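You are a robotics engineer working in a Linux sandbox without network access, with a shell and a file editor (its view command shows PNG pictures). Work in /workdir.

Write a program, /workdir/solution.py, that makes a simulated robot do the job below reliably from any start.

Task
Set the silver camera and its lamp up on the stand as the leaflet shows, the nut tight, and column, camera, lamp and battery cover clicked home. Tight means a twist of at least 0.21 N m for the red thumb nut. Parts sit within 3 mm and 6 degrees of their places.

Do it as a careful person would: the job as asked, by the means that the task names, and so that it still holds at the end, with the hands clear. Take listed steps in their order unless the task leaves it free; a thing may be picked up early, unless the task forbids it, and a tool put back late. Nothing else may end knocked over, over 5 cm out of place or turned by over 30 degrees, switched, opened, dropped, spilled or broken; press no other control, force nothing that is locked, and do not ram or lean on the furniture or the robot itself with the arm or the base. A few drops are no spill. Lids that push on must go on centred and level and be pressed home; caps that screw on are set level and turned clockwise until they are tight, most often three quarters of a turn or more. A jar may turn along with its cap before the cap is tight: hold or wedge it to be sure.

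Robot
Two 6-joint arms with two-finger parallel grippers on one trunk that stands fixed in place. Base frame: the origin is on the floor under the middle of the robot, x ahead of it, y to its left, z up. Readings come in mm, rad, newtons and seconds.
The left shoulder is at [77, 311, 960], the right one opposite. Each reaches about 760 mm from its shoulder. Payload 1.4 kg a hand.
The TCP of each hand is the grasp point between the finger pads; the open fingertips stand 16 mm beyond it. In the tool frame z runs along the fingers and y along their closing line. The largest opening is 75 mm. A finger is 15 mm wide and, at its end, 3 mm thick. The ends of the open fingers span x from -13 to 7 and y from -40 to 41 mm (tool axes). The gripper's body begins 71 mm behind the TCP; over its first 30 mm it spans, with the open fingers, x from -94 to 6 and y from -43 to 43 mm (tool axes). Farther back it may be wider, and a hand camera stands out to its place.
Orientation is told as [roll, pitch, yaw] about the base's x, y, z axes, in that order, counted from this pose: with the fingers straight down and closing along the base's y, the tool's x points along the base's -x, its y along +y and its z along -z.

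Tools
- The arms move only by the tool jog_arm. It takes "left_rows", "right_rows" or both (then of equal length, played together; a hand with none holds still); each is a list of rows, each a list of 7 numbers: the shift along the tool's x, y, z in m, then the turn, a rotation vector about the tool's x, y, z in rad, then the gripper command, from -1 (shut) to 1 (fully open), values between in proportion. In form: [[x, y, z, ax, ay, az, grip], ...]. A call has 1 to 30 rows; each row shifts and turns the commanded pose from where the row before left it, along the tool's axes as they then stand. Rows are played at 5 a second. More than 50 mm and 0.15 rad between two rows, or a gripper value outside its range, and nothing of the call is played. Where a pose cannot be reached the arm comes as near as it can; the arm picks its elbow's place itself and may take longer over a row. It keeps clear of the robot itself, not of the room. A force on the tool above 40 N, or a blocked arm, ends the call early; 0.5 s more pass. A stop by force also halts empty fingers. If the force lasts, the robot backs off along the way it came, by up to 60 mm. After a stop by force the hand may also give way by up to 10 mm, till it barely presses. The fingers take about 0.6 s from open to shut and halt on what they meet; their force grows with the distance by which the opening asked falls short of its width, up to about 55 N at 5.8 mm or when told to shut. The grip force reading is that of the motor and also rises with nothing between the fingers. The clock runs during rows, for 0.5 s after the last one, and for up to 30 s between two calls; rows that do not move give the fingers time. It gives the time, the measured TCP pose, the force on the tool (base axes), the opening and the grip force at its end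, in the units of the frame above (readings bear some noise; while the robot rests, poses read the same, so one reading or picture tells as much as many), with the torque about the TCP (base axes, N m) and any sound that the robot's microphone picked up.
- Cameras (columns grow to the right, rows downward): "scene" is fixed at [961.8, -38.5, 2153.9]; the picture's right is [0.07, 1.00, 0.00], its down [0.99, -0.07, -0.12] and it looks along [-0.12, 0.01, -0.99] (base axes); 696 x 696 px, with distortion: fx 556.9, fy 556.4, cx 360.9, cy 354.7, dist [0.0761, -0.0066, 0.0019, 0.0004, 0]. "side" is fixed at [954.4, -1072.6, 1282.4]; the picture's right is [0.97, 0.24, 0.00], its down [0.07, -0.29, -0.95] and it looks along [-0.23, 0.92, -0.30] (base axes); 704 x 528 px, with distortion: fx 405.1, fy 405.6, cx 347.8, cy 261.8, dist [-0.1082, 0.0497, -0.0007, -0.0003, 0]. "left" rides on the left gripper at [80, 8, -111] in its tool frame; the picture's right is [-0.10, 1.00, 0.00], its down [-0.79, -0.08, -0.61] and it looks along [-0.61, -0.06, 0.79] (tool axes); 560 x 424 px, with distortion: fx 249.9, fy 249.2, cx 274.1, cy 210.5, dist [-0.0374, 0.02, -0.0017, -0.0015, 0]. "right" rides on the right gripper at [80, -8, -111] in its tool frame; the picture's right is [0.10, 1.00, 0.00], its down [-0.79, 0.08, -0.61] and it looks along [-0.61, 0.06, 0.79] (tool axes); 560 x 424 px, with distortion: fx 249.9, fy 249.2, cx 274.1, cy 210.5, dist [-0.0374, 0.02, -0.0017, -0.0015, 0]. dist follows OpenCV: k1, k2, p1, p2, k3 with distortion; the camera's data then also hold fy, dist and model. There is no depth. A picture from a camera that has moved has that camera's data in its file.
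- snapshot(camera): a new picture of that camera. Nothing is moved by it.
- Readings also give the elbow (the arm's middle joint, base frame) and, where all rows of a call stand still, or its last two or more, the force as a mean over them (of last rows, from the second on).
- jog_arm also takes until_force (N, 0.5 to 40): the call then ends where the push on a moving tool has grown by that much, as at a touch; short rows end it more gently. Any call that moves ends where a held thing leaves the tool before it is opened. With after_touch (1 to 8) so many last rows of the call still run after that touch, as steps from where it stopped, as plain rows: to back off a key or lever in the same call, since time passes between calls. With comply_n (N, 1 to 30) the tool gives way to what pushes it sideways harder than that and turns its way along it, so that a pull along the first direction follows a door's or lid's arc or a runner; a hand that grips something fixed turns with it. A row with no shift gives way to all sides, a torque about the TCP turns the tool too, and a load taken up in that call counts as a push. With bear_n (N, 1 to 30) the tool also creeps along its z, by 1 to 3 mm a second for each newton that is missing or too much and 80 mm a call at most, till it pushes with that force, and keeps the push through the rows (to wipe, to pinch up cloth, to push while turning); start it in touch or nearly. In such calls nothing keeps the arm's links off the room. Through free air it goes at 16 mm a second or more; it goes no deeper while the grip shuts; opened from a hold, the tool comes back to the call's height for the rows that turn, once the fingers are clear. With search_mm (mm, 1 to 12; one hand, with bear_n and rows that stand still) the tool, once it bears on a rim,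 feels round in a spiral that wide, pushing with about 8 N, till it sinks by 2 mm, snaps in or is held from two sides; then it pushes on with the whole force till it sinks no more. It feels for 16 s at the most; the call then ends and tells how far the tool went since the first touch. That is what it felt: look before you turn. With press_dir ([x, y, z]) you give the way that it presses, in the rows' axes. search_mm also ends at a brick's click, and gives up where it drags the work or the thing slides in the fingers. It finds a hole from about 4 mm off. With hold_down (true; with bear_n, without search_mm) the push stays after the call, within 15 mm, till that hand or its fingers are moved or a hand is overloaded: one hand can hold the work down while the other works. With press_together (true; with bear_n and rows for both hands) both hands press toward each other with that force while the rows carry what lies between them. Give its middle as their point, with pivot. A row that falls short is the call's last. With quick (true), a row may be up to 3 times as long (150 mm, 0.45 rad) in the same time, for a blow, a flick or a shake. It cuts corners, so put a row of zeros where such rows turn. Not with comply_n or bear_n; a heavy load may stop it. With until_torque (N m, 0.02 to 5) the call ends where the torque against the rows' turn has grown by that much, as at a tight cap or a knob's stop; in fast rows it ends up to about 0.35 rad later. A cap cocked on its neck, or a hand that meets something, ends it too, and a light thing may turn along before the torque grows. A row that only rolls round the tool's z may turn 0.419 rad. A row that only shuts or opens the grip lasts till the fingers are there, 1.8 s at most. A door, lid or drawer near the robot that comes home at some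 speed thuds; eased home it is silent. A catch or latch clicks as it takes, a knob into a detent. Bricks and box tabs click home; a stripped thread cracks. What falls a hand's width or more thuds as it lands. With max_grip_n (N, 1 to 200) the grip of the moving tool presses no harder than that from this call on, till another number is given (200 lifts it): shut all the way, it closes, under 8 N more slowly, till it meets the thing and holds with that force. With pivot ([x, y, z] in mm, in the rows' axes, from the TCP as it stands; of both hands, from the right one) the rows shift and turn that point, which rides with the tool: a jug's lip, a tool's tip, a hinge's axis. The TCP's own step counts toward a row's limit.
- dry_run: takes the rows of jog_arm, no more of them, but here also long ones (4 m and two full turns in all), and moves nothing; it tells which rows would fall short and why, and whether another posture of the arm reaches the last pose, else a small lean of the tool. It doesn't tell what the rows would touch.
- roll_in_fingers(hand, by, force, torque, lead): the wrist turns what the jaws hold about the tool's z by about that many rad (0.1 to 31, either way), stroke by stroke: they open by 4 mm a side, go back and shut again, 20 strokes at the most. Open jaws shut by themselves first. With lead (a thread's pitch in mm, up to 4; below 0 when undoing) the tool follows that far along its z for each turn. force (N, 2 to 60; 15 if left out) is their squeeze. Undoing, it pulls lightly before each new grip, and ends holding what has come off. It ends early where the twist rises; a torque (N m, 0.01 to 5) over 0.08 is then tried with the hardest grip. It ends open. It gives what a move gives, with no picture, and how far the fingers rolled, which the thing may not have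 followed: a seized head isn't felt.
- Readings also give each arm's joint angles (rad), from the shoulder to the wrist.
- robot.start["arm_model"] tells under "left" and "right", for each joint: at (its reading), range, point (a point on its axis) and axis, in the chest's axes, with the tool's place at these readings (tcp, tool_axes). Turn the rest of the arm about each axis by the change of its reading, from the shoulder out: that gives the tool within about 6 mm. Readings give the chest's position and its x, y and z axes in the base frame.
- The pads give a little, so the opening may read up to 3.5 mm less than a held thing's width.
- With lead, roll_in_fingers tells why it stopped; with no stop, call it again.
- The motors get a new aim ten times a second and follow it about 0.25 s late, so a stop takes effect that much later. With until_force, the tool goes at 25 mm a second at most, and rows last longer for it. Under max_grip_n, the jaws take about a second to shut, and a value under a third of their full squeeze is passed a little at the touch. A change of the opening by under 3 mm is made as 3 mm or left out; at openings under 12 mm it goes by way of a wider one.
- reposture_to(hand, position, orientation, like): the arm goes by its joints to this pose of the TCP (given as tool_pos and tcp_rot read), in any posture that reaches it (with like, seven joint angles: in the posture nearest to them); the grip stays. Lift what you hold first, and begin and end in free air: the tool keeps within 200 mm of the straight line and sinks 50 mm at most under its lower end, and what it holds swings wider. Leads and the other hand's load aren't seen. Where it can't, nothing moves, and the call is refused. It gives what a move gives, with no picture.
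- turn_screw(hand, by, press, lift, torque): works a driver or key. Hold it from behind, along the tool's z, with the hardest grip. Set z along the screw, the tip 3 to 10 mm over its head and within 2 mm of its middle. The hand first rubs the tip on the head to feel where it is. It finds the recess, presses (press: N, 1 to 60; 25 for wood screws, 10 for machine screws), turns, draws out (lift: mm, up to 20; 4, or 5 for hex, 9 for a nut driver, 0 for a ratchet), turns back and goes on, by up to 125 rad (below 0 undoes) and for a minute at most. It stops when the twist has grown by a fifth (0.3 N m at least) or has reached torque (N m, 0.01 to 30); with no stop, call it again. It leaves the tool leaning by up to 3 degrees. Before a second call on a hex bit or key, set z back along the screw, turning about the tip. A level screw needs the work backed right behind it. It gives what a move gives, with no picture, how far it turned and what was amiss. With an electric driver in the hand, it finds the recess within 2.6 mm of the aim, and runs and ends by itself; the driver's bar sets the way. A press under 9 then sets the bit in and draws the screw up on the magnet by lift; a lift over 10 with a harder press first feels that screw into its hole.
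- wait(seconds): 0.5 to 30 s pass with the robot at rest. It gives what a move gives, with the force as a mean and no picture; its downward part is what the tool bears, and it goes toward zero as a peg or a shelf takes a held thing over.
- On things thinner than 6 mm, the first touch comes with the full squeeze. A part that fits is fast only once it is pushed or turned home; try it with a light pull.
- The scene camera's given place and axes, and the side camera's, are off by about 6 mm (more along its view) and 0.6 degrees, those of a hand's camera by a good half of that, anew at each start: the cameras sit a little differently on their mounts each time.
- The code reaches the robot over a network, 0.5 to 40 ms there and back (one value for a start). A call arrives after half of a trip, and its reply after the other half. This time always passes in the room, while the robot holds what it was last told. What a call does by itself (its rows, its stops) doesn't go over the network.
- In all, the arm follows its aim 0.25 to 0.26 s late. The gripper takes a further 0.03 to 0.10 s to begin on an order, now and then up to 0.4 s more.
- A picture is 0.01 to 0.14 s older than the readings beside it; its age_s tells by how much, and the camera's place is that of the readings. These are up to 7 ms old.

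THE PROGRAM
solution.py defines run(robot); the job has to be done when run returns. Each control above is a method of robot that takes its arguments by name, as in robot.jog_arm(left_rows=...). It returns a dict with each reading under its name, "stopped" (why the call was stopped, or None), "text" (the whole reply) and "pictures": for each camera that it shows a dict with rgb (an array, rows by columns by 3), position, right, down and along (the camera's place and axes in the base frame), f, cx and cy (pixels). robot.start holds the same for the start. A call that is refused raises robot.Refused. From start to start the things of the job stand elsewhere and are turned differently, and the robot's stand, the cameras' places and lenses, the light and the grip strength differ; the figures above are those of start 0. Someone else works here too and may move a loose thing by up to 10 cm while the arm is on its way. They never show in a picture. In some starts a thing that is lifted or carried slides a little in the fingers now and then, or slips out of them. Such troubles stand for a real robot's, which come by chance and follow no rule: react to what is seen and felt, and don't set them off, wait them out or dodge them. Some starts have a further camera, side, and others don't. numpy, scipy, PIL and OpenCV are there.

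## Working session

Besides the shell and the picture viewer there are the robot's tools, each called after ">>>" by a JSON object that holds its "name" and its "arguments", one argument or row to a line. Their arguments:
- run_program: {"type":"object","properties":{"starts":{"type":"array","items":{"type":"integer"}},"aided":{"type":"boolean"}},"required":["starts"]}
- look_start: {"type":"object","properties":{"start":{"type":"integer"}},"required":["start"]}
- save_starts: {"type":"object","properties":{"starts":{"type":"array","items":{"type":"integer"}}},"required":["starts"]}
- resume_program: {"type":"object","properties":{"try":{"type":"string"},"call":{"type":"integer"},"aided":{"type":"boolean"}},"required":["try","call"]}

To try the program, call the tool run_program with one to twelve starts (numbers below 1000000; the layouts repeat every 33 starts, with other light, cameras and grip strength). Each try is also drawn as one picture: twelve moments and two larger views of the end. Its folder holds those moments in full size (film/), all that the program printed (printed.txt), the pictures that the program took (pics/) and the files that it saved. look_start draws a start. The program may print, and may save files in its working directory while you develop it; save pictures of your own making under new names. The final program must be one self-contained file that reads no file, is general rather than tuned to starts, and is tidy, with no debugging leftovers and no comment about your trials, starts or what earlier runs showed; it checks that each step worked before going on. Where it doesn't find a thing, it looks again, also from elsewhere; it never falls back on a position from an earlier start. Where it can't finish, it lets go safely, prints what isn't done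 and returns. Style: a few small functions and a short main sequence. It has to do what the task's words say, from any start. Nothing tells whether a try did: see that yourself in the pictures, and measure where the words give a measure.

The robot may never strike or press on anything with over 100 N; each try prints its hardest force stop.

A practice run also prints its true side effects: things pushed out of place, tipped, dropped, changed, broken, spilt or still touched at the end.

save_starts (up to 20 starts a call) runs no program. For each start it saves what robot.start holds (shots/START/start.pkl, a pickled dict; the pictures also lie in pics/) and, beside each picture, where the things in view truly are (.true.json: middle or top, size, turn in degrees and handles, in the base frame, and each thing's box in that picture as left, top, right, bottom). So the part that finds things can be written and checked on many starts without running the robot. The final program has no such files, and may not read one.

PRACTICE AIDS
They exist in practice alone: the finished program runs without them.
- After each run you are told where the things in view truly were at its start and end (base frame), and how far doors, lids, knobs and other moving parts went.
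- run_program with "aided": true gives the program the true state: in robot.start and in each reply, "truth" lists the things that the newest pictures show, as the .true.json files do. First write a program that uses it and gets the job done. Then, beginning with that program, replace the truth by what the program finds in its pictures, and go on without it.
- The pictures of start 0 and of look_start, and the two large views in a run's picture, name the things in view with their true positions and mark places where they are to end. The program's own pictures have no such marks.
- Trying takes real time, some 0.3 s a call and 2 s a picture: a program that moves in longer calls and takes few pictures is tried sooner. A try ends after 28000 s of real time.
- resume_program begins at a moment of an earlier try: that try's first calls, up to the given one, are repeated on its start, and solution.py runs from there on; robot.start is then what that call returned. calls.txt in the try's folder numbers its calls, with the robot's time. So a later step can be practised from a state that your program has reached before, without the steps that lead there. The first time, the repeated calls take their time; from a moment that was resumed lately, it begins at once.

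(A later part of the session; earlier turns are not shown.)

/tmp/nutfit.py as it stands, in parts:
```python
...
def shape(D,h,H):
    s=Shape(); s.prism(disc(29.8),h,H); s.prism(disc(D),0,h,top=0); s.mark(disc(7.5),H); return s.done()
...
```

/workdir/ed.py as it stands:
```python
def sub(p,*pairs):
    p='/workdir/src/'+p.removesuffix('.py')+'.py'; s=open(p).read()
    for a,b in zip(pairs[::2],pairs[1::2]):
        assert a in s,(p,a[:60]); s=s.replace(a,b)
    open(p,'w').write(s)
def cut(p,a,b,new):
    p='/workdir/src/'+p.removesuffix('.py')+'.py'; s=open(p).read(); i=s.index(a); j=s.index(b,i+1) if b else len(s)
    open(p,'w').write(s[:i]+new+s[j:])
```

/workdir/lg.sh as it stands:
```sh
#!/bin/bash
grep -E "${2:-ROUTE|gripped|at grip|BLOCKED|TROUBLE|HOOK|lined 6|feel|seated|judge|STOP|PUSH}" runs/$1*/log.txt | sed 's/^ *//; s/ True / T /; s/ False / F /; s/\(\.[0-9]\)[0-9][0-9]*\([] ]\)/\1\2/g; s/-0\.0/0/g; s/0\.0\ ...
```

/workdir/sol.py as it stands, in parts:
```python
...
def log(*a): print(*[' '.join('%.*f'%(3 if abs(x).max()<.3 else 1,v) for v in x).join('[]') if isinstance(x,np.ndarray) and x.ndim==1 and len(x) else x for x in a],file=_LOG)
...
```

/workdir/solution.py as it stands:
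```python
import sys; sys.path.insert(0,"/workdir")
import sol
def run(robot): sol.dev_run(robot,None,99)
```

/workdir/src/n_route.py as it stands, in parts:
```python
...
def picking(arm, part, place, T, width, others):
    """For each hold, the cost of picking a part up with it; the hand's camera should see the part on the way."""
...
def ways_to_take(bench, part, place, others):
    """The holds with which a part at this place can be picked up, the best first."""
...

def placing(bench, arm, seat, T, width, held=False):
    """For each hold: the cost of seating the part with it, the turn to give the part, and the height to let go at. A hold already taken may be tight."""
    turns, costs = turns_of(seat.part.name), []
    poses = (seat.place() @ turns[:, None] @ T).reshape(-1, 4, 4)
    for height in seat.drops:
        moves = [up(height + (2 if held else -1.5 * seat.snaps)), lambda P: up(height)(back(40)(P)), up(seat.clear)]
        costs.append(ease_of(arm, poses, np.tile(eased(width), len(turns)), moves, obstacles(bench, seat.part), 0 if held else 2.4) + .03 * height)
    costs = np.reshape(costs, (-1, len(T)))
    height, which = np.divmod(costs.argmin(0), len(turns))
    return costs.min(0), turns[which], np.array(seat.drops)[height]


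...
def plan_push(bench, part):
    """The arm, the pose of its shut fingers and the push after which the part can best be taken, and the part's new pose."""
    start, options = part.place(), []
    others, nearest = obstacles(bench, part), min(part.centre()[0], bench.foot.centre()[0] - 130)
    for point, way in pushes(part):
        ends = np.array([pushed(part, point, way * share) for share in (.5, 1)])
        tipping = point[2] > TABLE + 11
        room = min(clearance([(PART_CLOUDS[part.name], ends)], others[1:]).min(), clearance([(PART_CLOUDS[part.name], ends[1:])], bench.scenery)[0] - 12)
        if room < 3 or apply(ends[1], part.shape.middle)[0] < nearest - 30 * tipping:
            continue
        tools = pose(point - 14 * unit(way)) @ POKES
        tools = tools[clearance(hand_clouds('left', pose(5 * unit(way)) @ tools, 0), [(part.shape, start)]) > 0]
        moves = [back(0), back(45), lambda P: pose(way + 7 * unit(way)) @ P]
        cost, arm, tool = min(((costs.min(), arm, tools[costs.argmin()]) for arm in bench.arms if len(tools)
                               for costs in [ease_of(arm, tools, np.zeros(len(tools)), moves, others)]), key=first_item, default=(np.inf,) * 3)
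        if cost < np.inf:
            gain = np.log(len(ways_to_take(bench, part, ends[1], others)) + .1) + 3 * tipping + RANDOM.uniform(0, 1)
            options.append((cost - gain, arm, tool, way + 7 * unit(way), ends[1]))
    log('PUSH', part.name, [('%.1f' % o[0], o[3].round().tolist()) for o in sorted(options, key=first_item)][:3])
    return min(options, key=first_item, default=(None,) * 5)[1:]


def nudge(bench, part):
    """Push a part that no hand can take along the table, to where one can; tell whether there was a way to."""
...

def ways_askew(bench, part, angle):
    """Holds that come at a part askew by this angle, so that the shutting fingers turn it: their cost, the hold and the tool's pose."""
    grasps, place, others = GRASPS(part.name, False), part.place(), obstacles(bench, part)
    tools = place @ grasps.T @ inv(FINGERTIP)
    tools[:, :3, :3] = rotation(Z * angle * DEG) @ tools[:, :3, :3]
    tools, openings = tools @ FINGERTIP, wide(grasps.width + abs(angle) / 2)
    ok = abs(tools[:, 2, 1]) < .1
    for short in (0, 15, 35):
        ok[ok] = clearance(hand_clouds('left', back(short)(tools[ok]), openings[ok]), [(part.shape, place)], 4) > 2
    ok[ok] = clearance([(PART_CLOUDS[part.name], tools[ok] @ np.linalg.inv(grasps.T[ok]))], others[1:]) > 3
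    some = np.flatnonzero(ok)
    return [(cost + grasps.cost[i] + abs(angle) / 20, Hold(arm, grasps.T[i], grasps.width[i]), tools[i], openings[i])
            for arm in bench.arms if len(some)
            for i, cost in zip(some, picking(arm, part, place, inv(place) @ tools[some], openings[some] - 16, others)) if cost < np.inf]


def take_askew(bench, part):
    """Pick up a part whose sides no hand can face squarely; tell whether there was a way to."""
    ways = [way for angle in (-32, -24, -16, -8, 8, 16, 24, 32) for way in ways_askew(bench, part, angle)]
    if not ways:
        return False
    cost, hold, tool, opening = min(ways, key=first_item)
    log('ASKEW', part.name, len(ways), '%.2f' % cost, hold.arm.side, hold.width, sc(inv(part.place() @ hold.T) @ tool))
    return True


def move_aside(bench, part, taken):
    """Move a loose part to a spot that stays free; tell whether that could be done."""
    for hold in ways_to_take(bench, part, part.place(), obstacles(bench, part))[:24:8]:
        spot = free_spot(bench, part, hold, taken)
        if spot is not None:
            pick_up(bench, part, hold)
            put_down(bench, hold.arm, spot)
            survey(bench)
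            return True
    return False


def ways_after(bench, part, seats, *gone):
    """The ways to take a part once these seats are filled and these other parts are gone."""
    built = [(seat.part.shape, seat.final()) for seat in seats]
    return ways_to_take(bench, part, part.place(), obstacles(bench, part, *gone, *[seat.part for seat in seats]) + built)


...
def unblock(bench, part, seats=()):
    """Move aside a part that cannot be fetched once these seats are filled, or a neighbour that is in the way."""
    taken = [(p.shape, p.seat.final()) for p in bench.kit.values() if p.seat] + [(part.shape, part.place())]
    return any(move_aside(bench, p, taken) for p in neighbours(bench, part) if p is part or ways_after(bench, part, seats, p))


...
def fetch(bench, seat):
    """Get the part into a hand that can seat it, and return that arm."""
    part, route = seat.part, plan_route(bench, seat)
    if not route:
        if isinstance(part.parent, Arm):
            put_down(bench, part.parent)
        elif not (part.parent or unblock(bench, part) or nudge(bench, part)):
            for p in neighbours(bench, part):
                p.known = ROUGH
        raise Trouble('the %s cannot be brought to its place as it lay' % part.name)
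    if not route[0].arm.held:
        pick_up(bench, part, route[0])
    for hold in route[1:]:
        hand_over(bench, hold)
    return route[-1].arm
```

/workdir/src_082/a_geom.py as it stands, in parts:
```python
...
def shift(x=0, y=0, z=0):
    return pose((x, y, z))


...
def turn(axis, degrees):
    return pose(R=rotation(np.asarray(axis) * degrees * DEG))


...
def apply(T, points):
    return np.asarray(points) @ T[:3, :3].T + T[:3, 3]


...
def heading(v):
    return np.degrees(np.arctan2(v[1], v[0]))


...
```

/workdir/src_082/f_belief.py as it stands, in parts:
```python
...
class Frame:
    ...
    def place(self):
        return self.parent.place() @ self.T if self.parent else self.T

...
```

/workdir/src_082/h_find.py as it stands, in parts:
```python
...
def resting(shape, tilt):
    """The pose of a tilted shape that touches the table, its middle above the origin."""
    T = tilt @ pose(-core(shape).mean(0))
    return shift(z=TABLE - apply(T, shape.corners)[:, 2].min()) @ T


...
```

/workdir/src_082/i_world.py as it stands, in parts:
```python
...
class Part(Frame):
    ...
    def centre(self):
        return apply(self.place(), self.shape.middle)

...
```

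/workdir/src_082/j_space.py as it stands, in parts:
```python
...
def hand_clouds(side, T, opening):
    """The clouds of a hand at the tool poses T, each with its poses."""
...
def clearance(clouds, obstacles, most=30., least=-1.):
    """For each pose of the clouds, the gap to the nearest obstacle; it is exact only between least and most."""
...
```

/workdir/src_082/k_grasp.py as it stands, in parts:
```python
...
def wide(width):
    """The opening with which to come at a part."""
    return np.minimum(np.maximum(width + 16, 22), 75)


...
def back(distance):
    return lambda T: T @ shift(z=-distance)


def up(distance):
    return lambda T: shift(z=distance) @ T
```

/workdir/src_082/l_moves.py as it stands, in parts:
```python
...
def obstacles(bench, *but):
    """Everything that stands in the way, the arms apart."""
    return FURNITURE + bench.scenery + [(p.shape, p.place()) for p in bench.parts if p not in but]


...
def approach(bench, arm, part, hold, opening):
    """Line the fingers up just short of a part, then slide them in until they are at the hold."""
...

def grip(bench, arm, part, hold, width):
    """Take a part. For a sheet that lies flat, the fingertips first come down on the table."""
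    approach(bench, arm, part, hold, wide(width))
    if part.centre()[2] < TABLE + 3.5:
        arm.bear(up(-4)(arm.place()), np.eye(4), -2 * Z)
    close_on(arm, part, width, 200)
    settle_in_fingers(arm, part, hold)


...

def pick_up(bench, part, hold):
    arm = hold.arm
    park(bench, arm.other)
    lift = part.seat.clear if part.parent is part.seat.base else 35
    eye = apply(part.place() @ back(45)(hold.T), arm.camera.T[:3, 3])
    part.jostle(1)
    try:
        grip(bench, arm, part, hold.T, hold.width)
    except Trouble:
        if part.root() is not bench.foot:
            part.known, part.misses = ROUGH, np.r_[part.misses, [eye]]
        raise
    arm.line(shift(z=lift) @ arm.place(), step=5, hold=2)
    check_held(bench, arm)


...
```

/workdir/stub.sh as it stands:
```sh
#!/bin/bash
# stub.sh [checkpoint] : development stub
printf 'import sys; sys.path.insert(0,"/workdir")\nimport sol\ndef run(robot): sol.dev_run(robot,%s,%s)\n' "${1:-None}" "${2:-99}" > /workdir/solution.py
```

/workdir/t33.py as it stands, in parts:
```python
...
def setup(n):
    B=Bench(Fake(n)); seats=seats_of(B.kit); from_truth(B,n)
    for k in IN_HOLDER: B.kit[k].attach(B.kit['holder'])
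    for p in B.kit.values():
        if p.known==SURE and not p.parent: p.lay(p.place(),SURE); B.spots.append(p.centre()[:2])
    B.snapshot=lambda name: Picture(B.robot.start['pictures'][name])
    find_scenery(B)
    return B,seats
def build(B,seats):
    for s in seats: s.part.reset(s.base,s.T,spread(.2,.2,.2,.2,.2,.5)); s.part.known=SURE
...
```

```bash
cd /workdir && python - <<'E'
from ed import sub,cut
cut('n_route','def ways_askew(','def move_aside(','''def take_askew(bench, part):
    """Pick up a part whose sides no hand can face squarely; tell whether there was a way to."""
    ways = ways_askew(bench, part, part.place(), obstacles(bench, part)) if len(part.misses) < 2 else []
    log('ASKEW', part.name, len(ways), *[x for hold, skew in ways[:1] for x in (hold.arm.side, hold.width, skew, (hold.T @ inv(FINGERTIP))[:3, 3])])
    if ways:
        pick_up(bench, part, *ways[0])
    return bool(ways)


''')
sub('n_route',
'''def placing(bench, arm, seat''',
'''def ways_askew(bench, part, place, others):
    """The holds, each with a skew, with which the shutting fingers would turn a part at this place square to them, the best first."""
    grasps, ways = GRASPS(part.name, False), []
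    for skew in (-32, -24, -16, -8, 8, 16, 24, 32):
        tools, width = askew(place @ grasps.T, skew), grasps.width + abs(skew) / 2
        ok = abs(tools[:, 2, 1]) < .1
        for short in (0, 15, 35):
            ok[ok] = clearance(hand_clouds('left', back(short)(tools[ok]), wide(width[ok])), [(part.shape, place)], 4) > 2
        ok[ok] = clearance([(PART_CLOUDS[part.name], tools[ok] @ np.linalg.inv(grasps.T[ok]))], others[1:]) > 3
        for arm in bench.arms if ok.any() else ():
            costs = picking(arm, part, place, inv(place) @ tools[ok], width[ok], others) + grasps.cost[ok] + abs(skew) / 30
            ways += [(cost, Hold(arm, T, w), skew) for cost, T, w in zip(costs, grasps.T[ok], grasps.width[ok]) if cost < np.inf]
    return [way[1:] for way in sorted(ways, key=first_item)]


def placing(bench, arm, seat''',
'''            gain = np.log(len(ways_to_take(bench, part, ends[1], others)) + .1) + 3 * tipping + RANDOM.uniform(0, 1)
''','''            ways = len(ways_to_take(bench, part, ends[1], others)) + len(ways_askew(bench, part, ends[1], others)) / 4
            gain = np.log(ways + .1) + 3 * tipping + RANDOM.uniform(0, 1)
''',
'''unblock(bench, part) or nudge(bench, part)):''','''unblock(bench, part) or take_askew(bench, part) or nudge(bench, part)):''')
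sub('k_grasp','''def up(distance):
    return lambda T: shift(z=distance) @ T''','''def up(distance):
    return lambda T: shift(z=distance) @ T


def askew(T, degrees):
    """Tool poses turned about the upright through their fingertips."""
    tips = T @ inv(FINGERTIP)
    tips[..., :3, :3] = turn(Z, degrees)[:3, :3] @ tips[..., :3, :3]
    return tips @ FINGERTIP''')
sub('l_moves','def grip(bench, arm, part, hold, width):','def grip(bench, arm, part, hold, width, skew=0):',
'    approach(bench, arm, part, hold, wide(width))\n','    approach(bench, arm, part, inv(part.place()) @ askew(part.place() @ hold, skew), wide(width + abs(skew) / 2))\n',
'def pick_up(bench, part, hold):','def pick_up(bench, part, hold, skew=0):',
'grip(bench, arm, part, hold.T, hold.width)\n    except','grip(bench, arm, part, hold.T, hold.width, skew)\n    except')
E
cat > t34.py <<'E'
import sol,sys,multiprocessing as mp,time
from sol import *
from t33 import setup,build
LOG=[]
sol.log=lambda *a:LOG.append(a)
def one(n):
    B,seats=setup(n); build(B,seats[:-1]); c=B.kit['camera']; f=B.foot.centre(); rng=np.random.default_rng(n); out=[]
    P=[(c.centre()[0],c.centre()[1],heading(c.place()[:3,0]))]+([(658,-6,17),(658,40,86),(653,33,66)] if n==20 else [])
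    while len(P)<(16 if n==20 else 26): P.append((rng.uniform(560,670),f[1]+rng.uniform(60,260),rng.uniform(0,360)))
    for x,y,yaw in P:
        tilt=(TIPPED if rng.random()<.5 else FACES)[0][0]
        T=turn(Z,yaw)@resting(c.shape,tilt); T=shift(*(np.r_[x,y]-apply(T,c.shape.middle)[:2]))@T; c.lay(T,SURE)
        if clearance([(PART_CLOUDS['camera'],T[None])],obstacles(B,c)[1:])[0]<0: continue
        s='%d (%d,%d,%d,%s)'%(n,x,y,yaw,'T' if tilt is TIPPED[0][0] else 'F'); t=time.time()
        for k in range(5):
            O=obstacles(B,c); d=len(ways_after(B,c,[])); a=len(ways_askew(B,c,c.place(),O)); s+=' [%d/%d]'%(d,a)
            if d or a: break
            arm,tool,way,end=plan_push(B,c)
            if arm is None: s+=' DEAD'; break
            c.lay(end,SURE); s+=' push(%d,%d)->(%d,%d,%d)'%(*way[:2],*c.centre()[:2],heading(end[:3,0]))
        out.append(s+' %.0fs'%(time.time()-t))
    return out
if __name__=='__main__':
    with mp.Pool(2) as p:
        for o in p.imap(one,[20,32]): print('\n'.join(o),flush=True)
E
time OMP_NUM_THREADS=1 timeout 560 python t34.py
```

```text
20 (624,85,84,F) [0/3] 2s
20 (658,-6,17,T) [0/0] DEAD 1s
20 (658,40,86,F) [0/0] push(-3,-48)->(679,16,119) [2/5] 5s
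20 (653,33,66,T) [0/0] push(-19,-44)->(648,-3,79) [4/0] 4s
20 (590,68,43,F) [0/0] push(33,-35)->(629,57,85) [0/3] 7s
20 (617,57,25,T) [0/0] push(28,13)->(639,69,26) [0/1] 6s
20 (570,173,249,F) [0/46] 1s
20 (609,104,97,T) [7/24] 1s
20 (648,138,1,F) [4/7] 1s
20 (627,86,48,T) [0/0] push(21,23)->(643,105,49) [0/0] push(-32,-37)->(628,71,62) [0/0] push(-14,-28)->(624,49,70) [1/0] 22s
20 (637,98,168,F) [10/47] 1s
20 (592,159,30,T) [29/91] 1s
20 (627,114,253,T) [0/0] push(-13,-46)->(639,81,-81) [0/4] 11s
32 (559,119,74,T) [1/24] 2s
32 (577,116,135,T) [33/69] 1s
32 (595,139,350,T) [28/96] 1s
32 (610,65,195,T) [4/0] 1s
32 (659,3,165,T) [0/0] DEAD 2s
32 (600,120,16,T) [18/61] 1s
32 (655,25,335,F) [0/0] DEAD 1s
32 (589,126,92,F) [2/43] 1s
32 (614,78,293,F) [2/4] 1s
32 (591,163,101,F) [28/43] 1s
32 (601,153,137,F) [18/77] 1s
32 (642,35,67,T) [0/0] push(-18,-45)->(639,-1,81) [0/1] 8s
32 (572,172,293,F) [17/70] 1s
32 (647,6,59,T) [0/0] push(-16,-27)->(634,-14,59) [0/0] push(-16,-27)->(621,-35,58) [0/0] push(-16,-27)->(615,-57,66) [0/0] DEAD 17s
real	1m11.891s
user	1m43.812s
sys	0m9.277s
```

```bash
cd /workdir && rm -f HOOK && ./stub.sh
```

```text
(no output)
```

>>> {"name": "run_program", "arguments": {
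  "starts": [185,164,157,158,159,160]
}}

```text
start 185: the program ran to its end; ended at 1780 s after 1072 calls; force stops 0; side effects: none; picture: runs/087_start185/film.png
truly, at the start (base frame, mm): photo stand foot middle [541.0, -84.0, 782.0], turned -90.0 degrees; camera bracket middle [429.0, -98.0, 782.0], turned -85.0 degrees; green battery middle [504.0, -441.0, 785.0], turned 43.0 degrees; green battery middle [584.0, -198.0, 785.0], turned 98.0 degrees; amber filter middle [432.0, -274.0, 807.0], turned -86.0 degrees; white diffuser middle [441.0, -364.0, 816.0], turned -86.0 degrees; square column middle [512.0, -254.0, 831.0], turned -86.0 degrees; red thumb nut middle [405.0, 36.0, 768.0], turned 7.0 degrees; silver camera middle [624.0, 85.0, 782.0], turned 84.0 degrees; black photo lamp middle [451.0, 116.0, 795.0], turned -81.0 degrees; blue battery cover middle [550.0, 73.0, 766.0], turned -114.0 degrees; bracket rest middle [429.0, -98.0, 767.0], turned -85.0 degrees; camera parts holder middle [471.0, -317.0, 771.0], turned -86.0 degrees; photo stand leaflet middle [655.0, 378.0, 893.0], turned -48.0 degrees
truly, at the end (base frame, mm): photo stand foot middle [540.0, -85.0, 782.0], turned -90.0 degrees; camera bracket middle [540.0, -85.0, 891.0], turned -90.0 degrees; green battery middle [540.0, -160.0, 944.0], turned 32.0 degrees; green battery middle [540.0, -130.0, 944.0], turned -127.0 degrees; amber filter middle [520.0, -144.0, 938.0], turned -91.0 degrees; white diffuser middle [512.0, -145.0, 946.0], turned -91.0 degrees; square column middle [540.0, -85.0, 837.0], turned -90.0 degrees; red thumb nut middle [540.0, -85.0, 900.0], turned -5.0 degrees; silver camera middle [533.0, -17.0, 921.0], turned -90.0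 degrees; black photo lamp middle [531.0, -145.0, 926.0], turned -91.0 degrees; blue battery cover middle [540.0, -145.0, 968.0], turned -91.0 degrees; camera parts holder middle [471.0, -317.0, 771.0], turned -86.0 degrees; bracket rest middle [429.0, -98.0, 767.0], turned -85.0 degrees; photo stand leaflet middle [655.0, 378.0, 893.0], turned -48.0 degrees
Trouble: the battery is not seen where it was.
Trouble: the cover cannot be brought to its place as it lay.
Trouble: the camera cannot be brought to its place as it lay.

start 164: the program ran to its end; ended at 1596 s after 988 calls; force stops 0; side effects: none; picture: runs/087_start164/film.png
truly, at the start (base frame, mm): photo stand foot middle [506.0, -58.0, 782.0], turned -91.0 degrees; camera bracket middle [391.0, -40.0, 782.0], turned -90.0 degrees; green battery middle [590.0, -81.0, 785.0], turned 62.0 degrees; green battery middle [356.0, -176.0, 785.0], turned -15.0 degrees; amber filter middle [461.0, -239.0, 807.0], turned -97.0 degrees; white diffuser middle [454.0, -328.0, 816.0], turned -97.0 degrees; square column middle [544.0, -234.0, 831.0], turned -97.0 degrees; red thumb nut middle [378.0, 121.0, 768.0], turned 156.0 degrees; silver camera middle [559.0, 120.0, 782.0], turned 74.0 degrees; black photo lamp middle [457.0, 150.0, 784.0], turned -172.0 degrees; blue battery cover middle [368.0, 235.0, 766.0], turned -111.0 degrees; bracket rest middle [391.0, -40.0, 767.0], turned -90.0 degrees; camera parts holder middle [492.0, -288.0, 771.0], turned -97.0 degrees; photo stand leaflet middle [605.0, 428.0, 893.0], turned -48.0 degrees
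truly, at the end (base frame, mm): photo stand foot middle [505.0, -58.0, 782.0], turned -91.0 degrees; camera bracket middle [505.0, -58.0, 891.0], turned -89.0 degrees; green battery middle [507.0, -133.0, 944.0], turned 146.0 degrees; green battery middle [506.0, -104.0, 944.0], turned -79.0 degrees; amber filter middle [487.0, -119.0, 938.0], turned -89.0 degrees; white diffuser middle [478.0, -119.0, 946.0], turned -89.0 degrees; square column middle [505.0, -58.0, 837.0], turned -91.0 degrees; red thumb nut middle [505.0, -58.0, 900.0], turned 78.0 degrees; silver camera middle [497.0, 10.0, 921.0], turned -89.0 degrees; black photo lamp middle [498.0, -118.0, 926.0], turned -89.0 degrees; blue battery cover middle [507.0, -118.0, 968.0], turned -89.0 degrees; camera parts holder middle [492.0, -288.0, 771.0], turned -97.0 degrees; photo stand leaflet middle [605.0, 428.0, 893.0], turned -48.0 degrees; blue washing bowl middle [540.0, -530.0, 801.0], turned 0.0 degrees; bracket rest middle [391.0, -40.0, 767.0], turned -90.0 degrees
Trouble: the camera cannot be brought to its place as it lay.

start 157: the program ran to its end; ended at 1628 s after 1041 calls; force stops 0; side effects: none; picture: runs/087_start157/film.png
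truly, at the start (base frame, mm): photo stand foot middle [509.0, 48.0, 782.0], turned -80.0 degrees; camera bracket middle [364.0, 98.0, 782.0], turned -90.0 degrees; green battery middle [358.0, -226.0, 785.0], turned -69.0 degrees; green battery middle [551.0, -75.0, 785.0], turned -122.0 degrees; amber filter middle [420.0, -162.0, 807.0], turned -87.0 degrees; white diffuser middle [428.0, -252.0, 816.0], turned -87.0 degrees; square column middle [501.0, -143.0, 831.0], turned -87.0 degrees; red thumb nut middle [374.0, 238.0, 768.0], turned -38.0 degrees; silver camera middle [575.0, 233.0, 782.0], turned -89.0 degrees; black photo lamp middle [481.0, 205.0, 784.0], turned 10.0 degrees; blue battery cover middle [353.0, 383.0, 766.0], turned 74.0 degrees; bracket rest middle [364.0, 98.0, 767.0], turned -90.0 degrees; blue washing bowl middle [540.0, -430.0, 801.0], turned 0.0 degrees; camera parts holder middle [459.0, -205.0, 771.0], turned -87.0 degrees
truly, at the end (base frame, mm): photo stand foot middle [509.0, 48.0, 782.0], turned -80.0 degrees; camera bracket middle [509.0, 48.0, 891.0], turned -78.0 degrees; green battery middle [518.0, 4.0, 944.0], turned -8.0 degrees; green battery middle [524.0, -25.0, 944.0], turned 156.0 degrees; amber filter middle [501.0, -14.0, 938.0], turned -78.0 degrees; white diffuser middle [494.0, -16.0, 946.0], turned -78.0 degrees; square column middle [509.0, 48.0, 837.0], turned -80.0 degrees; red thumb nut middle [509.0, 48.0, 900.0], turned -16.0 degrees; silver camera middle [488.0, 114.0, 921.0], turned -79.0 degrees; black photo lamp middle [512.0, -12.0, 926.0], turned -78.0 degrees; blue battery cover middle [521.0, -10.0, 968.0], turned -79.0 degrees; camera parts holder middle [459.0, -205.0, 771.0], turned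 -87.0 degrees; blue washing bowl middle [540.0, -430.0, 801.0], turned 0.0 degrees; bracket rest middle [364.0, 98.0, 767.0], turned -90.0 degrees; photo stand leaflet middle [605.0, 528.0, 893.0], turned -48.0 degrees
Trouble: the lamp is not seen where it was.
Trouble: the camera cannot be brought to its place as it lay.

start 158: the program ran to its end; ended at 1706 s after 1020 calls; force stops 0; side effects: none; picture: runs/087_start158/film.png
truly, at the start (base frame, mm): photo stand foot middle [517.0, -10.0, 782.0], turned -100.0 degrees; camera bracket middle [402.0, -19.0, 782.0], turned -88.0 degrees; green battery middle [348.0, -301.0, 785.0], turned 122.0 degrees; green battery middle [584.0, -293.0, 785.0], turned 122.0 degrees; amber filter middle [393.0, -195.0, 807.0], turned -91.0 degrees; white diffuser middle [395.0, -285.0, 816.0], turned -91.0 degrees; square column middle [474.0, -180.0, 831.0], turned -91.0 degrees; red thumb nut middle [350.0, 317.0, 768.0], turned -133.0 degrees; silver camera middle [556.0, 170.0, 782.0], turned 89.0 degrees; black photo lamp middle [459.0, 157.0, 784.0], turned 121.0 degrees; blue battery cover middle [366.0, 174.0, 766.0], turned -75.0 degrees; camera parts holder middle [429.0, -240.0, 771.0], turned -91.0 degrees; bracket rest middle [402.0, -19.0, 767.0], turned -88.0 degrees; blue washing bowl middle [540.0, -480.0, 801.0], turned 0.0 degrees
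truly, at the end (base frame, mm): photo stand foot middle [517.0, -10.0, 782.0], turned -100.0 degrees; camera bracket middle [516.0, -10.0, 891.0], turned -101.0 degrees; green battery middle [508.0, -54.0, 944.0], turned 81.0 degrees; green battery middle [502.0, -84.0, 944.0], turned -132.0 degrees; amber filter middle [485.0, -66.0, 938.0], turned -101.0 degrees; white diffuser middle [477.0, -64.0, 946.0], turned -101.0 degrees; square column middle [517.0, -10.0, 837.0], turned -100.0 degrees; red thumb nut middle [517.0, -10.0, 900.0], turned -139.0 degrees; silver camera middle [522.0, 58.0, 921.0], turned -100.0 degrees; black photo lamp middle [496.0, -68.0, 926.0], turned -101.0 degrees; blue battery cover middle [505.0, -69.0, 968.0], turned -101.0 degrees; camera parts holder middle [429.0, -240.0, 771.0], turned -91.0 degrees; blue washing bowl middle [540.0, -480.0, 801.0], turned 0.0 degrees; photo stand leaflet middle [605.0, 478.0, 893.0], turned -48.0 degrees
Trouble: the lamp is not seen where it was.

start 159: the program ran to its end; ended at 1735 s after 1079 calls; force stops 0; side effects: none; picture: runs/087_start159/film.png
truly, at the start (base frame, mm): photo stand foot middle [534.0, -15.0, 782.0], turned -81.0 degrees; camera bracket middle [368.0, 16.0, 782.0], turned -93.0 degrees; green battery middle [515.0, -343.0, 785.0], turned -153.0 degrees; green battery middle [592.0, -289.0, 785.0], turned -6.0 degrees; amber filter middle [405.0, -180.0, 807.0], turned -90.0 degrees; white diffuser middle [408.0, -270.0, 816.0], turned -90.0 degrees; square column middle [486.0, -165.0, 831.0], turned -90.0 degrees; red thumb nut middle [358.0, 192.0, 768.0], turned -137.0 degrees; silver camera middle [532.0, 168.0, 782.0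], turned 1.0 degrees; black photo lamp middle [435.0, 233.0, 795.0], turned -101.0 degrees; blue battery cover middle [354.0, 363.0, 766.0], turned 96.0 degrees; bracket rest middle [368.0, 16.0, 767.0], turned -93.0 degrees; blue washing bowl middle [540.0, -480.0, 801.0], turned 0.0 degrees; camera parts holder middle [441.0, -225.0, 771.0], turned -90.0 degrees
truly, at the end (base frame, mm): photo stand foot middle [534.0, -15.0, 782.0], turned -81.0 degrees; camera bracket middle [534.0, -15.0, 891.0], turned -81.0 degrees; green battery middle [545.0, -89.0, 944.0], turned -52.0 degrees; green battery middle [541.0, -59.0, 944.0], turned 39.0 degrees; amber filter middle [523.0, -77.0, 938.0], turned -82.0 degrees; white diffuser middle [515.0, -78.0, 946.0], turned -82.0 degrees; square column middle [534.0, -15.0, 837.0], turned -81.0 degrees; red thumb nut middle [534.0, -15.0, 900.0], turned 175.0 degrees; silver camera middle [517.0, 51.0, 921.0], turned -81.0 degrees; black photo lamp middle [534.0, -75.0, 926.0], turned -82.0 degrees; blue battery cover middle [543.0, -74.0, 968.0], turned -82.0 degrees; camera parts holder middle [441.0, -225.0, 771.0], turned -90.0 degrees; blue washing bowl middle [540.0, -480.0, 801.0], turned 0.0 degrees; photo stand leaflet middle [605.0, 478.0, 893.0], turned -48.0 degrees
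Trouble: the fingers do not get round the nut.

start 160: the program ran to its end; ended at 1496 s after 912 calls; force stops 0; side effects: none; picture: runs/087_start160/film.png
truly, at the start (base frame, mm): photo stand foot middle [480.0, -97.0, 782.0], turned -90.0 degrees; camera bracket middle [365.0, -55.0, 780.0], turned 82.0 degrees; green battery middle [527.0, -232.0, 785.0], turned 5.0 degrees; green battery middle [398.0, -204.0, 785.0], turned -98.0 degrees; amber filter middle [361.0, -299.0, 807.0], turned -89.0 degrees; white diffuser middle [366.0, -389.0, 816.0], turned -89.0 degrees; square column middle [442.0, -282.0, 831.0], turned -89.0 degrees; red thumb nut middle [283.0, -81.0, 768.0], turned 162.0 degrees; silver camera middle [527.0, 87.0, 782.0], turned 87.0 degrees; black photo lamp middle [396.0, 123.0, 795.0], turned -92.0 degrees; blue battery cover middle [317.0, 89.0, 766.0], turned 166.0 degrees; bracket rest middle [346.0, -101.0, 767.0], turned -88.0 degrees; camera parts holder middle [398.0, -343.0, 771.0], turned -89.0 degrees; glass cake dome middle [720.0, -230.0, 862.0], turned 0.0 degrees; blue washing bowl middle [490.0, -580.0, 801.0], turned 0.0 degrees; photo stand leaflet middle [555.0, 378.0, 893.0], turned -48.0 degrees
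truly, at the end (base frame, mm): photo stand foot middle [480.0, -97.0, 782.0], turned -90.0 degrees; camera bracket middle [480.0, -97.0, 891.0], turned -89.0 degrees; green battery middle [481.0, -173.0, 944.0], turned 12.0 degrees; green battery middle [480.0, -142.0, 944.0], turned -119.0 degrees; amber filter middle [460.0, -158.0, 938.0], turned -89.0 degrees; white diffuser middle [452.0, -158.0, 946.0], turned -89.0 degrees; square column middle [480.0, -97.0, 837.0], turned -91.0 degrees; red thumb nut middle [480.0, -97.0, 900.0], turned 30.0 degrees; silver camera middle [471.0, -29.0, 921.0], turned -89.0 degrees; black photo lamp middle [472.0, -157.0, 926.0], turned -89.0 degrees; blue battery cover middle [481.0, -157.0, 968.0], turned 91.0 degrees; camera parts holder middle [398.0, -343.0, 771.0], turned -89.0 degrees; photo stand leaflet middle [555.0, 378.0, 893.0], turned -48.0 degrees; bracket rest middle [346.0, -101.0, 767.0], turned -88.0 degrees; blue washing bowl middle [490.0, -580.0, 801.0], turned 0.0 degrees
```

```bash
cd /workdir && for s in 185 164 157 158 159 160; do echo == $s; N=25 ./lg.sh 087_start$s 'REPORT|TROUBLE|STOP|BLOCKED|PUSH|ASKEW|ROUTE camera'; done
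```

```text
== 185
REPORT 185 off [-7. -9.] battery2(9,0) calls 44 pics 9
TROUBLE the battery is not seen where it was call 51
BLOCKED [-4.1 0.3 -23.2 0 -0.6 0.3] [0.8 3.4 2.3]
STOP stopped in row 4 (right hand): the held thing left the tool; the commanded pose is now the measured one []
ASKEW cover 37 left 58.0 -16 [0 4.0 11.3]
TROUBLE the cover cannot be brought to its place as it lay call 783
STOP stopped in row 11 (left hand): the arm was blocked; the commanded pose is now the measured one []
ROUTE camera 0.00
ROUTE camera 0.00
ASKEW camera 3 left 57.7 24 [30 2.0 28.8]
TROUBLE the camera cannot be brought to its place as it lay call 989
ROUTE camera 2.4 left 57.7 [32.2 -0.2 29.5] [-0.8 -0.6 0] right 57.7 [0 2.0 28.8] [0.1 1.0 0] left 31.0 [-25.0 0 42.0] [1.0 0 -0.3]
== 164
REPORT 164 off [17.  9.] calls 45 pics 9
STOP stopped in row 5 (right hand): the held thing left the tool; the commanded pose is now the measured one []
STOP stopped in row 5 (right hand): the held thing left the tool; the commanded pose is now the measured one []
ROUTE camera 0.00
ROUTE camera 0.00
ASKEW camera 76 left 57.7 8 [-16.0 -4.0 28.8]
TROUBLE the camera cannot be brought to its place as it lay call 907
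ROUTE camera 3.3 left 57.7 [-19.0 1.5 28.7] [-0.4 -0.9 0] right 57.7 [30 2.0 28.8] [0.1 1.0 0] left 31.0 [-30 0 30] [0.9 0 -0.4]
== 157
REPORT 157 off [-2.  6.] calls 44 pics 10
STOP stopped in row 5 (right hand): the held thing left the tool; the commanded pose is now the measured one []
TROUBLE the lamp is not seen where it was call 516
ROUTE camera 0.00
ROUTE camera 0.00
ASKEW camera 37 left 57.7 8 [16.0 2.0 28.8]
TROUBLE the camera cannot be brought to its place as it lay call 955
ROUTE camera 3.0 left 57.7 [17.1 3.1 28.8] [0.3 -0.9 0] right 57.7 [-16.0 -4.0 28.8] [0.5 0.9 0] left 31.0 [40 0 45.0] [0.5 0 -0.9]
== 158
REPORT 158 off [1. 4.] calls 43 pics 9
BLOCKED [-17.9 -7.0 -11.7 0.9 -3.4 -0.2] [-4.0 -2.9 17.4]
TROUBLE the lamp is not seen where it was call 572
ROUTE camera 0.00
ROUTE camera 2.1 left 57.7 [-16.0 -4.0 28.8] [-0.3 -1.0 0] right 32.7 [11.7 -27.5 27.3] [0 1.0 0]
== 159
REPORT 159 off [-2. 17.] lamp(4,4) cover(6,1) battery2(6,0) calls 43 pics 10
BLOCKED [-4.2 0.9 -0.2 -0.1 -0.5 0.3] [-2.5 -1.0 -1.4]
TROUBLE the fingers do not get round the nut call 395
STOP stopped in row 5 (left hand): the held thing left the tool; the commanded pose is now the measured one []
ROUTE camera 3.1 left 57.7 [0 -4.0 28.8] [0.3 -1.0 0] right 57.7 [30 2.0 28.8] [0.3 1.0 0] left 31.0 [-30 0 30] [0.9 0 -0.4]
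== 160
REPORT 160 off [ 5. 15.] holder(5,0) bracket(7,4) nut(5,0) column(6,1) diffuser(6,0) calls 36 pics 8
ROUTE camera 3.1 left 57.7 [-16.0 -4.0 28.8] [-0.3 -1.0 0] right 57.7 [30 -4.0 28.8] [0.7 0.7 0] left 31.0 [-30 0 30] [0.9 0 -0.5]
```

```bash
cd /workdir && grep -B22 -A12 "^STOP.*blocked" runs/087_start185/log.txt | grep -v " fit " | cut -c1-170; echo; grep -B14 -A6 "^TROUBLE" runs/087_start159/log.txt | grep -v " fit " | cut -c1-260
```

```text
   group lamp q 0.43 n 312 s 1.0 [-0.045 -0.068 0.164 0.061 0.012 0.067]
  pic o127 call 838
   group lamp q 0.45 n 542 s 3.7 [-1.5 -0.6 -1.5 -0.2 0.4 0.1]
  pic o128 call 839
     settled 3 [-0.9 0.6 -0.7 -0.6 -0.3 0.1]
  lined 11.0 [0.9 -0.6 11.7 0.6 0.3 -0.1] [0.6 0.5 0.5]
     settled 5 [-0.2 0.1 0.4 -1.0 -0.4 0.3]
  lower [1.1 -0.8 5.0 0.3 -0.1 -0.1] [1.0 0.0 0.7]
  lower [2.3 -1.5 3.8 -0.0 -0.3 0.2] [-1.3 4.0 1.5]
  lower [1.8 -1.0 3.0 -0.0 -0.3 0.2] [-1.3 3.8 2.0]
  lower [0.6 -1.6 2.9 -0.5 0.4 0.2] [-0.7 0.3 1.6]
  slide [0.6 -1.6 2.9 -0.5 0.4 0.2] [-0.7 0.3 1.6]
  press 18 [2.1 -1.4 1.0] [0.5 -1.7 2.6 -0.7 0.5 -0.0]
  [853] jog_arm ['heard: snap', 'stopped in row 11 (left hand): the arm was blocked; the commanded pose is now the measured one']
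STOP stopped in row 11 (left hand): the arm was blocked; the commanded pose is now the measured one []
  pic o129 call 857
  pic o130 call 858
  seated cover [True, True] [-0.5 0.1 -0.3 0.3 -0.4 -0.5]

   group bracket q 0.65 n 731 s 0.2 [-0.140 0.077 0.063 -0.008 -0.011 0.008]
  pic o060 call 387
     settled 5 [6.6 4.2 1.7 -0.5 -0.2 0.6] q [34.5 69.3 134.6 41.0 69.3 -87.3] lead [-1.7 0.4 -1.5 0.1 -6.8 -1.2] [-0.6 0.7 -0.5 0.0 -0.0 -0.0]
  watch 982 seen 1.00 across 1.00 [-111.3 -105.2 19.4]
   go right 21 [42, 24]
  pic o061 call 395
  seated nut [True] [-0.4 0.2 -1.5 0.1 0.1 -0.0]
TROUBLE the fingers do not get round the nut call 395
   go right 21 [52, 16]
   group bracket q 0.58 n 679 s 0.5 [0.082 -0.024 -0.172 -0.003 -0.003 0.114]
  pic o062 call 400
```

>>> {"name": "run_program", "arguments": {
  "starts": [161,162,163,165,166,167]
}}

```text
start 161: the program ran to its end; ended at 2322 s after 1538 calls; force stops 0; side effects: none; picture: runs/088_start161/film.png
truly, at the start (base frame, mm): photo stand foot middle [542.0, -29.0, 782.0], turned -91.0 degrees; camera bracket middle [441.0, -40.0, 782.0], turned -90.0 degrees; green battery middle [386.0, -214.0, 785.0], turned 74.0 degrees; green battery middle [616.0, -226.0, 785.0], turned 78.0 degrees; amber filter middle [464.0, -245.0, 807.0], turned -95.0 degrees; white diffuser middle [459.0, -335.0, 816.0], turned -95.0 degrees; square column middle [546.0, -238.0, 831.0], turned -95.0 degrees; red thumb nut middle [441.0, 95.0, 768.0], turned -90.0 degrees; silver camera middle [634.0, 150.0, 790.0], turned -90.0 degrees; black photo lamp middle [413.0, 164.0, 784.0], turned 21.0 degrees; blue battery cover middle [521.0, 142.0, 766.0], turned 89.0 degrees; bracket rest middle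 [441.0, -40.0, 767.0], turned -90.0 degrees; camera parts holder middle [496.0, -293.0, 771.0], turned -95.0 degrees; photo stand leaflet middle [655.0, 428.0, 893.0], turned -48.0 degrees
truly, at the end (base frame, mm): photo stand foot middle [542.0, -29.0, 782.0], turned -91.0 degrees; camera bracket middle [541.0, -29.0, 891.0], turned -91.0 degrees; green battery middle [541.0, -75.0, 944.0], turned 100.0 degrees; green battery middle [540.0, -104.0, 944.0], turned 33.0 degrees; amber filter middle [521.0, -89.0, 938.0], turned -91.0 degrees; white diffuser middle [513.0, -88.0, 946.0], turned -91.0 degrees; square column middle [542.0, -29.0, 837.0], turned -91.0 degrees; red thumb nut middle [542.0, -29.0, 900.0], turned 175.0 degrees; silver camera middle [535.0, 39.0, 921.0], turned -91.0 degrees; black photo lamp middle [532.0, -89.0, 926.0], turned -91.0 degrees; blue battery cover middle [541.0, -89.0, 968.0], turned -91.0 degrees; camera parts holder middle [496.0, -293.0, 771.0], turned -95.0 degrees; photo stand leaflet middle [655.0, 428.0, 893.0], turned -48.0 degrees
Trouble: the cover does not go in.
Trouble: the cover does not go in.
Trouble: the cover does not go in.
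Trouble: the cover does not go in.
Trouble: the cover cannot be brought to its place as it lay.

start 162: the program ran to its end; ended at 2083 s after 1419 calls; force stops 0; side effects: none; picture: runs/088_start162/film.png
truly, at the start (base frame, mm): photo stand foot middle [522.0, 14.0, 782.0], turned -93.0 degrees; camera bracket middle [379.0, 3.0, 782.0], turned -82.0 degrees; green battery middle [547.0, -333.0, 785.0], turned 70.0 degrees; green battery middle [536.0, -123.0, 785.0], turned 102.0 degrees; amber filter middle [380.0, -177.0, 807.0], turned -88.0 degrees; white diffuser middle [387.0, -267.0, 816.0], turned -88.0 degrees; square column middle [461.0, -159.0, 831.0], turned -88.0 degrees; red thumb nut middle [392.0, 157.0, 768.0], turned 45.0 degrees; silver camera middle [568.0, 188.0, 790.0], turned -86.0 degrees; black photo lamp middle [425.0, 237.0, 795.0], turned -87.0 degrees; blue battery cover middle [337.0, 175.0, 766.0], turned -94.0 degrees; blue washing bowl middle [540.0, -480.0, 801.0], turned 0.0 degrees; photo stand leaflet middle [605.0, 478.0, 893.0], turned -48.0 degrees; camera parts holder middle [418.0, -221.0, 771.0], turned -88.0 degrees
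truly, at the end (base frame, mm): photo stand foot middle [521.0, 14.0, 782.0], turned -93.0 degrees; camera bracket middle [521.0, 14.0, 891.0], turned -91.0 degrees; green battery middle [520.0, -31.0, 944.0], turned -165.0 degrees; green battery middle [519.0, -61.0, 944.0], turned 33.0 degrees; amber filter middle [500.0, -46.0, 938.0], turned -91.0 degrees; white diffuser middle [491.0, -46.0, 946.0], turned -91.0 degrees; square column middle [521.0, 14.0, 837.0], turned -93.0 degrees; red thumb nut middle [521.0, 14.0, 900.0], turned -14.0 degrees; silver camera middle [516.0, 82.0, 921.0], turned -91.0 degrees; black photo lamp middle [511.0, -46.0, 926.0], turned -91.0 degrees; blue battery cover middle [520.0, -46.0, 968.0], turned -92.0 degrees; camera parts holder middle [418.0, -221.0, 771.0], turned -88.0 degrees; blue washing bowl middle [540.0, -480.0, 801.0], turned 0.0 degrees; photo stand leaflet middle [605.0, 478.0, 893.0], turned -48.0 degrees
Trouble: the column does not go in.
Trouble: the battery is not seen where it was.
Trouble: the fingers do not get round the cover.
Trouble: the fingers do not get round the cover.
Trouble: the fingers do not get round the cover.
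Trouble: the fingers do not get round the cover.
Trouble: the fingers do not get round the cover.

start 163: the program ran to its end; ended at 1504 s after 954 calls; force stops 0; side effects: none; picture: runs/088_start163/film.png
truly, at the start (base frame, mm): photo stand foot middle [522.0, -12.0, 782.0], turned -102.0 degrees; camera bracket middle [382.0, 40.0, 782.0], turned -104.0 degrees; green battery middle [350.0, -327.0, 785.0], turned 10.0 degrees; green battery middle [565.0, -343.0, 785.0], turned 158.0 degrees; amber filter middle [405.0, -180.0, 807.0], turned -90.0 degrees; white diffuser middle [408.0, -270.0, 816.0], turned -90.0 degrees; square column middle [486.0, -165.0, 831.0], turned -90.0 degrees; red thumb nut middle [492.0, 147.0, 768.0], turned -28.0 degrees; silver camera middle [584.0, 171.0, 790.0], turned -85.0 degrees; black photo lamp middle [459.0, 234.0, 795.0], turned -75.0 degrees; blue battery cover middle [386.0, 198.0, 766.0], turned 71.0 degrees; camera parts holder middle [441.0, -225.0, 771.0], turned -90.0 degrees; bracket rest middle [382.0, 40.0, 767.0], turned -104.0 degrees; photo stand leaflet middle [605.0, 478.0, 893.0], turned -48.0 degrees; blue washing bowl middle [540.0, -480.0, 801.0], turned 0.0 degrees; glass cake dome middle [770.0, -130.0, 862.0], turned 0.0 degrees
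truly, at the end (base frame, mm): photo stand foot middle [521.0, -12.0, 782.0], turned -102.0 degrees; camera bracket middle [521.0, -13.0, 891.0], turned -103.0 degrees; green battery middle [504.0, -85.0, 944.0], turned -7.0 degrees; amber filter middle [488.0, -66.0, 938.0], turned -104.0 degrees; white diffuser middle [480.0, -65.0, 946.0], turned -104.0 degrees; square column middle [521.0, -12.0, 837.0], turned -103.0 degrees; red thumb nut middle [521.0, -12.0, 900.0], turned -163.0 degrees; silver camera middle [530.0, 55.0, 921.0], turned -103.0 degrees; black photo lamp middle [499.0, -69.0, 926.0], turned -104.0 degrees; blue battery cover middle [507.0, -71.0, 968.0], turned 76.0 degrees; camera parts holder middle [441.0, -225.0, 771.0], turned -90.0 degrees; blue washing bowl middle [540.0, -480.0, 801.0], turned 0.0 degrees; photo stand leaflet middle [605.0, 478.0, 893.0], turned -48.0 degrees; bracket rest middle [382.0, 40.0, 767.0], turned -104.0 degrees

start 165: the program ran to its end; ended at 1774 s after 1055 calls; force stops 0; side effects: none; picture: runs/088_start165/film.png
truly, at the start (base frame, mm): photo stand foot middle [577.0, 52.0, 782.0], turned -91.0 degrees; camera bracket middle [431.0, 65.0, 782.0], turned -122.0 degrees; green battery middle [392.0, -198.0, 785.0], turned -26.0 degrees; green battery middle [556.0, -68.0, 785.0], turned 138.0 degrees; amber filter middle [467.0, -158.0, 807.0], turned -93.0 degrees; white diffuser middle [467.0, -248.0, 816.0], turned -93.0 degrees; square column middle [549.0, -147.0, 831.0], turned -93.0 degrees; red thumb nut middle [418.0, 255.0, 768.0], turned 34.0 degrees; silver camera middle [581.0, 198.0, 782.0], turned 173.0 degrees; black photo lamp middle [492.0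, 290.0, 795.0], turned -90.0 degrees; blue battery cover middle [486.0, 208.0, 766.0], turned 82.0 degrees; blue washing bowl middle [590.0, -430.0, 801.0], turned 0.0 degrees; camera parts holder middle [502.0, -205.0, 771.0], turned -93.0 degrees; photo stand leaflet middle [655.0, 529.0, 893.0], turned -47.0 degrees
truly, at the end (base frame, mm): photo stand foot middle [577.0, 52.0, 782.0], turned -91.0 degrees; camera bracket middle [577.0, 52.0, 891.0], turned -91.0 degrees; green battery middle [576.0, -23.0, 944.0], turned 44.0 degrees; green battery middle [576.0, 7.0, 944.0], turned 144.0 degrees; amber filter middle [556.0, -8.0, 938.0], turned -91.0 degrees; white diffuser middle [548.0, -7.0, 946.0], turned -91.0 degrees; square column middle [577.0, 52.0, 837.0], turned -92.0 degrees; red thumb nut middle [577.0, 52.0, 900.0], turned 34.0 degrees; silver camera middle [570.0, 120.0, 921.0], turned -91.0 degrees; black photo lamp middle [567.0, -8.0, 926.0], turned -90.0 degrees; blue battery cover middle [576.0, -8.0, 968.0], turned -90.0 degrees; camera parts holder middle [502.0, -204.0, 771.0], turned -92.0 degrees; blue washing bowl middle [590.0, -430.0, 801.0], turned 0.0 degrees; bracket rest middle [430.0, 48.0, 767.0], turned -99.0 degrees

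start 166: the program ran to its end; ended at 1680 s after 1038 calls; force stops 0; side effects: none; picture: runs/088_start166/film.png
truly, at the start (base frame, mm): photo stand foot middle [527.0, 48.0, 782.0], turned -92.0 degrees; camera bracket middle [385.0, 112.0, 782.0], turned -90.0 degrees; green battery middle [557.0, -115.0, 785.0], turned -173.0 degrees; green battery middle [438.0, -43.0, 785.0], turned 59.0 degrees; amber filter middle [373.0, -135.0, 807.0], turned -84.0 degrees; white diffuser middle [386.0, -224.0, 816.0], turned -84.0 degrees; square column middle [452.0, -111.0, 831.0], turned -84.0 degrees; red thumb nut middle [351.0, 323.0, 768.0], turned -83.0 degrees; silver camera middle [532.0, 220.0, 782.0], turned 7.0 degrees; black photo lamp middle [431.0, 281.0, 795.0], turned -100.0 degrees; blue battery cover middle [348.0, 414.0, 766.0], turned -109.0 degrees; bracket rest middle [385.0, 112.0, 767.0], turned -90.0 degrees; blue washing bowl middle [540.0, -430.0, 801.0], turned 0.0 degrees; camera parts holder middle [414.0, -176.0, 771.0], turned -84.0 degrees; photo stand leaflet middle [605.0, 528.0, 893.0], turned -48.0 degrees
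truly, at the end (base frame, mm): photo stand foot middle [527.0, 48.0, 782.0], turned -92.0 degrees; camera bracket middle [527.0, 48.0, 891.0], turned -90.0 degrees; green battery middle [527.0, 3.0, 944.0], turned 166.0 degrees; green battery middle [528.0, -27.0, 944.0], turned 90.0 degrees; amber filter middle [507.0, -12.0, 938.0], turned -89.0 degrees; white diffuser middle [495.0, -14.0, 946.0], turned -80.0 degrees; square column middle [527.0, 48.0, 837.0], turned -92.0 degrees; red thumb nut middle [527.0, 48.0, 900.0], turned -37.0 degrees; silver camera middle [520.0, 116.0, 921.0], turned -88.0 degrees; black photo lamp middle [519.0, -12.0, 926.0], turned -89.0 degrees; blue battery cover middle [528.0, -12.0, 968.0], turned -88.0 degrees; camera parts holder middle [414.0, -175.0, 771.0], turned -83.0 degrees; bracket rest middle [385.0, 112.0, 767.0], turned -90.0 degrees; blue washing bowl middle [540.0, -430.0, 801.0], turned 0.0 degrees; photo stand leaflet middle [605.0, 528.0, 893.0], turned -48.0 degrees
Trouble: the cover is not seen where it was.

start 167: the program ran to its end; ended at 2357 s after 1234 calls; force stops 0; side effects: none; picture: runs/088_start167/film.png
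truly, at the start (base frame, mm): photo stand foot middle [582.0, -101.0, 782.0], turned -96.0 degrees; camera bracket middle [465.0, -43.0, 779.0], turned 90.0 degrees; green battery middle [407.0, -302.0, 785.0], turned 118.0 degrees; green battery middle [631.0, -340.0, 785.0], turned -120.0 degrees; amber filter middle [473.0, -309.0, 807.0], turned -93.0 degrees; white diffuser middle [472.0, -399.0, 816.0], turned -93.0 degrees; square column middle [555.0, -298.0, 831.0], turned -93.0 degrees; red thumb nut middle [407.0, 147.0, 768.0], turned 25.0 degrees; silver camera middle [579.0, 78.0, 782.0], turned -68.0 degrees; black photo lamp middle [494.0, 125.0, 795.0], turned -90.0 degrees; blue battery cover middle [469.0, 45.0, 767.0], turned 30.0 degrees; bracket rest middle [434.0, -115.0, 767.0], turned -85.0 degrees; camera parts holder middle [507.0, -356.0, 771.0], turned -93.0 degrees; photo stand leaflet middle [655.0, 378.0, 893.0], turned -48.0 degrees
truly, at the end (base frame, mm): photo stand foot middle [581.0, -101.0, 782.0], turned -96.0 degrees; camera bracket middle [581.0, -101.0, 891.0], turned -98.0 degrees; green battery middle [575.0, -145.0, 944.0], turned -116.0 degrees; green battery middle [571.0, -176.0, 944.0], turned -137.0 degrees; amber filter middle [553.0, -158.0, 938.0], turned -98.0 degrees; white diffuser middle [545.0, -157.0, 946.0], turned -98.0 degrees; square column middle [581.0, -101.0, 837.0], turned -96.0 degrees; red thumb nut middle [581.0, -101.0, 900.0], turned -56.0 degrees; silver camera middle [584.0, -33.0, 921.0], turned -98.0 degrees; black photo lamp middle [564.0, -159.0, 926.0], turned -98.0 degrees; blue battery cover middle [573.0, -161.0, 968.0], turned 82.0 degrees; camera parts holder middle [507.0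, -356.0, 771.0], turned -93.0 degrees; bracket rest middle [434.0, -115.0, 767.0], turned -85.0 degrees
Trouble: the fingers do not get round the nut.
```

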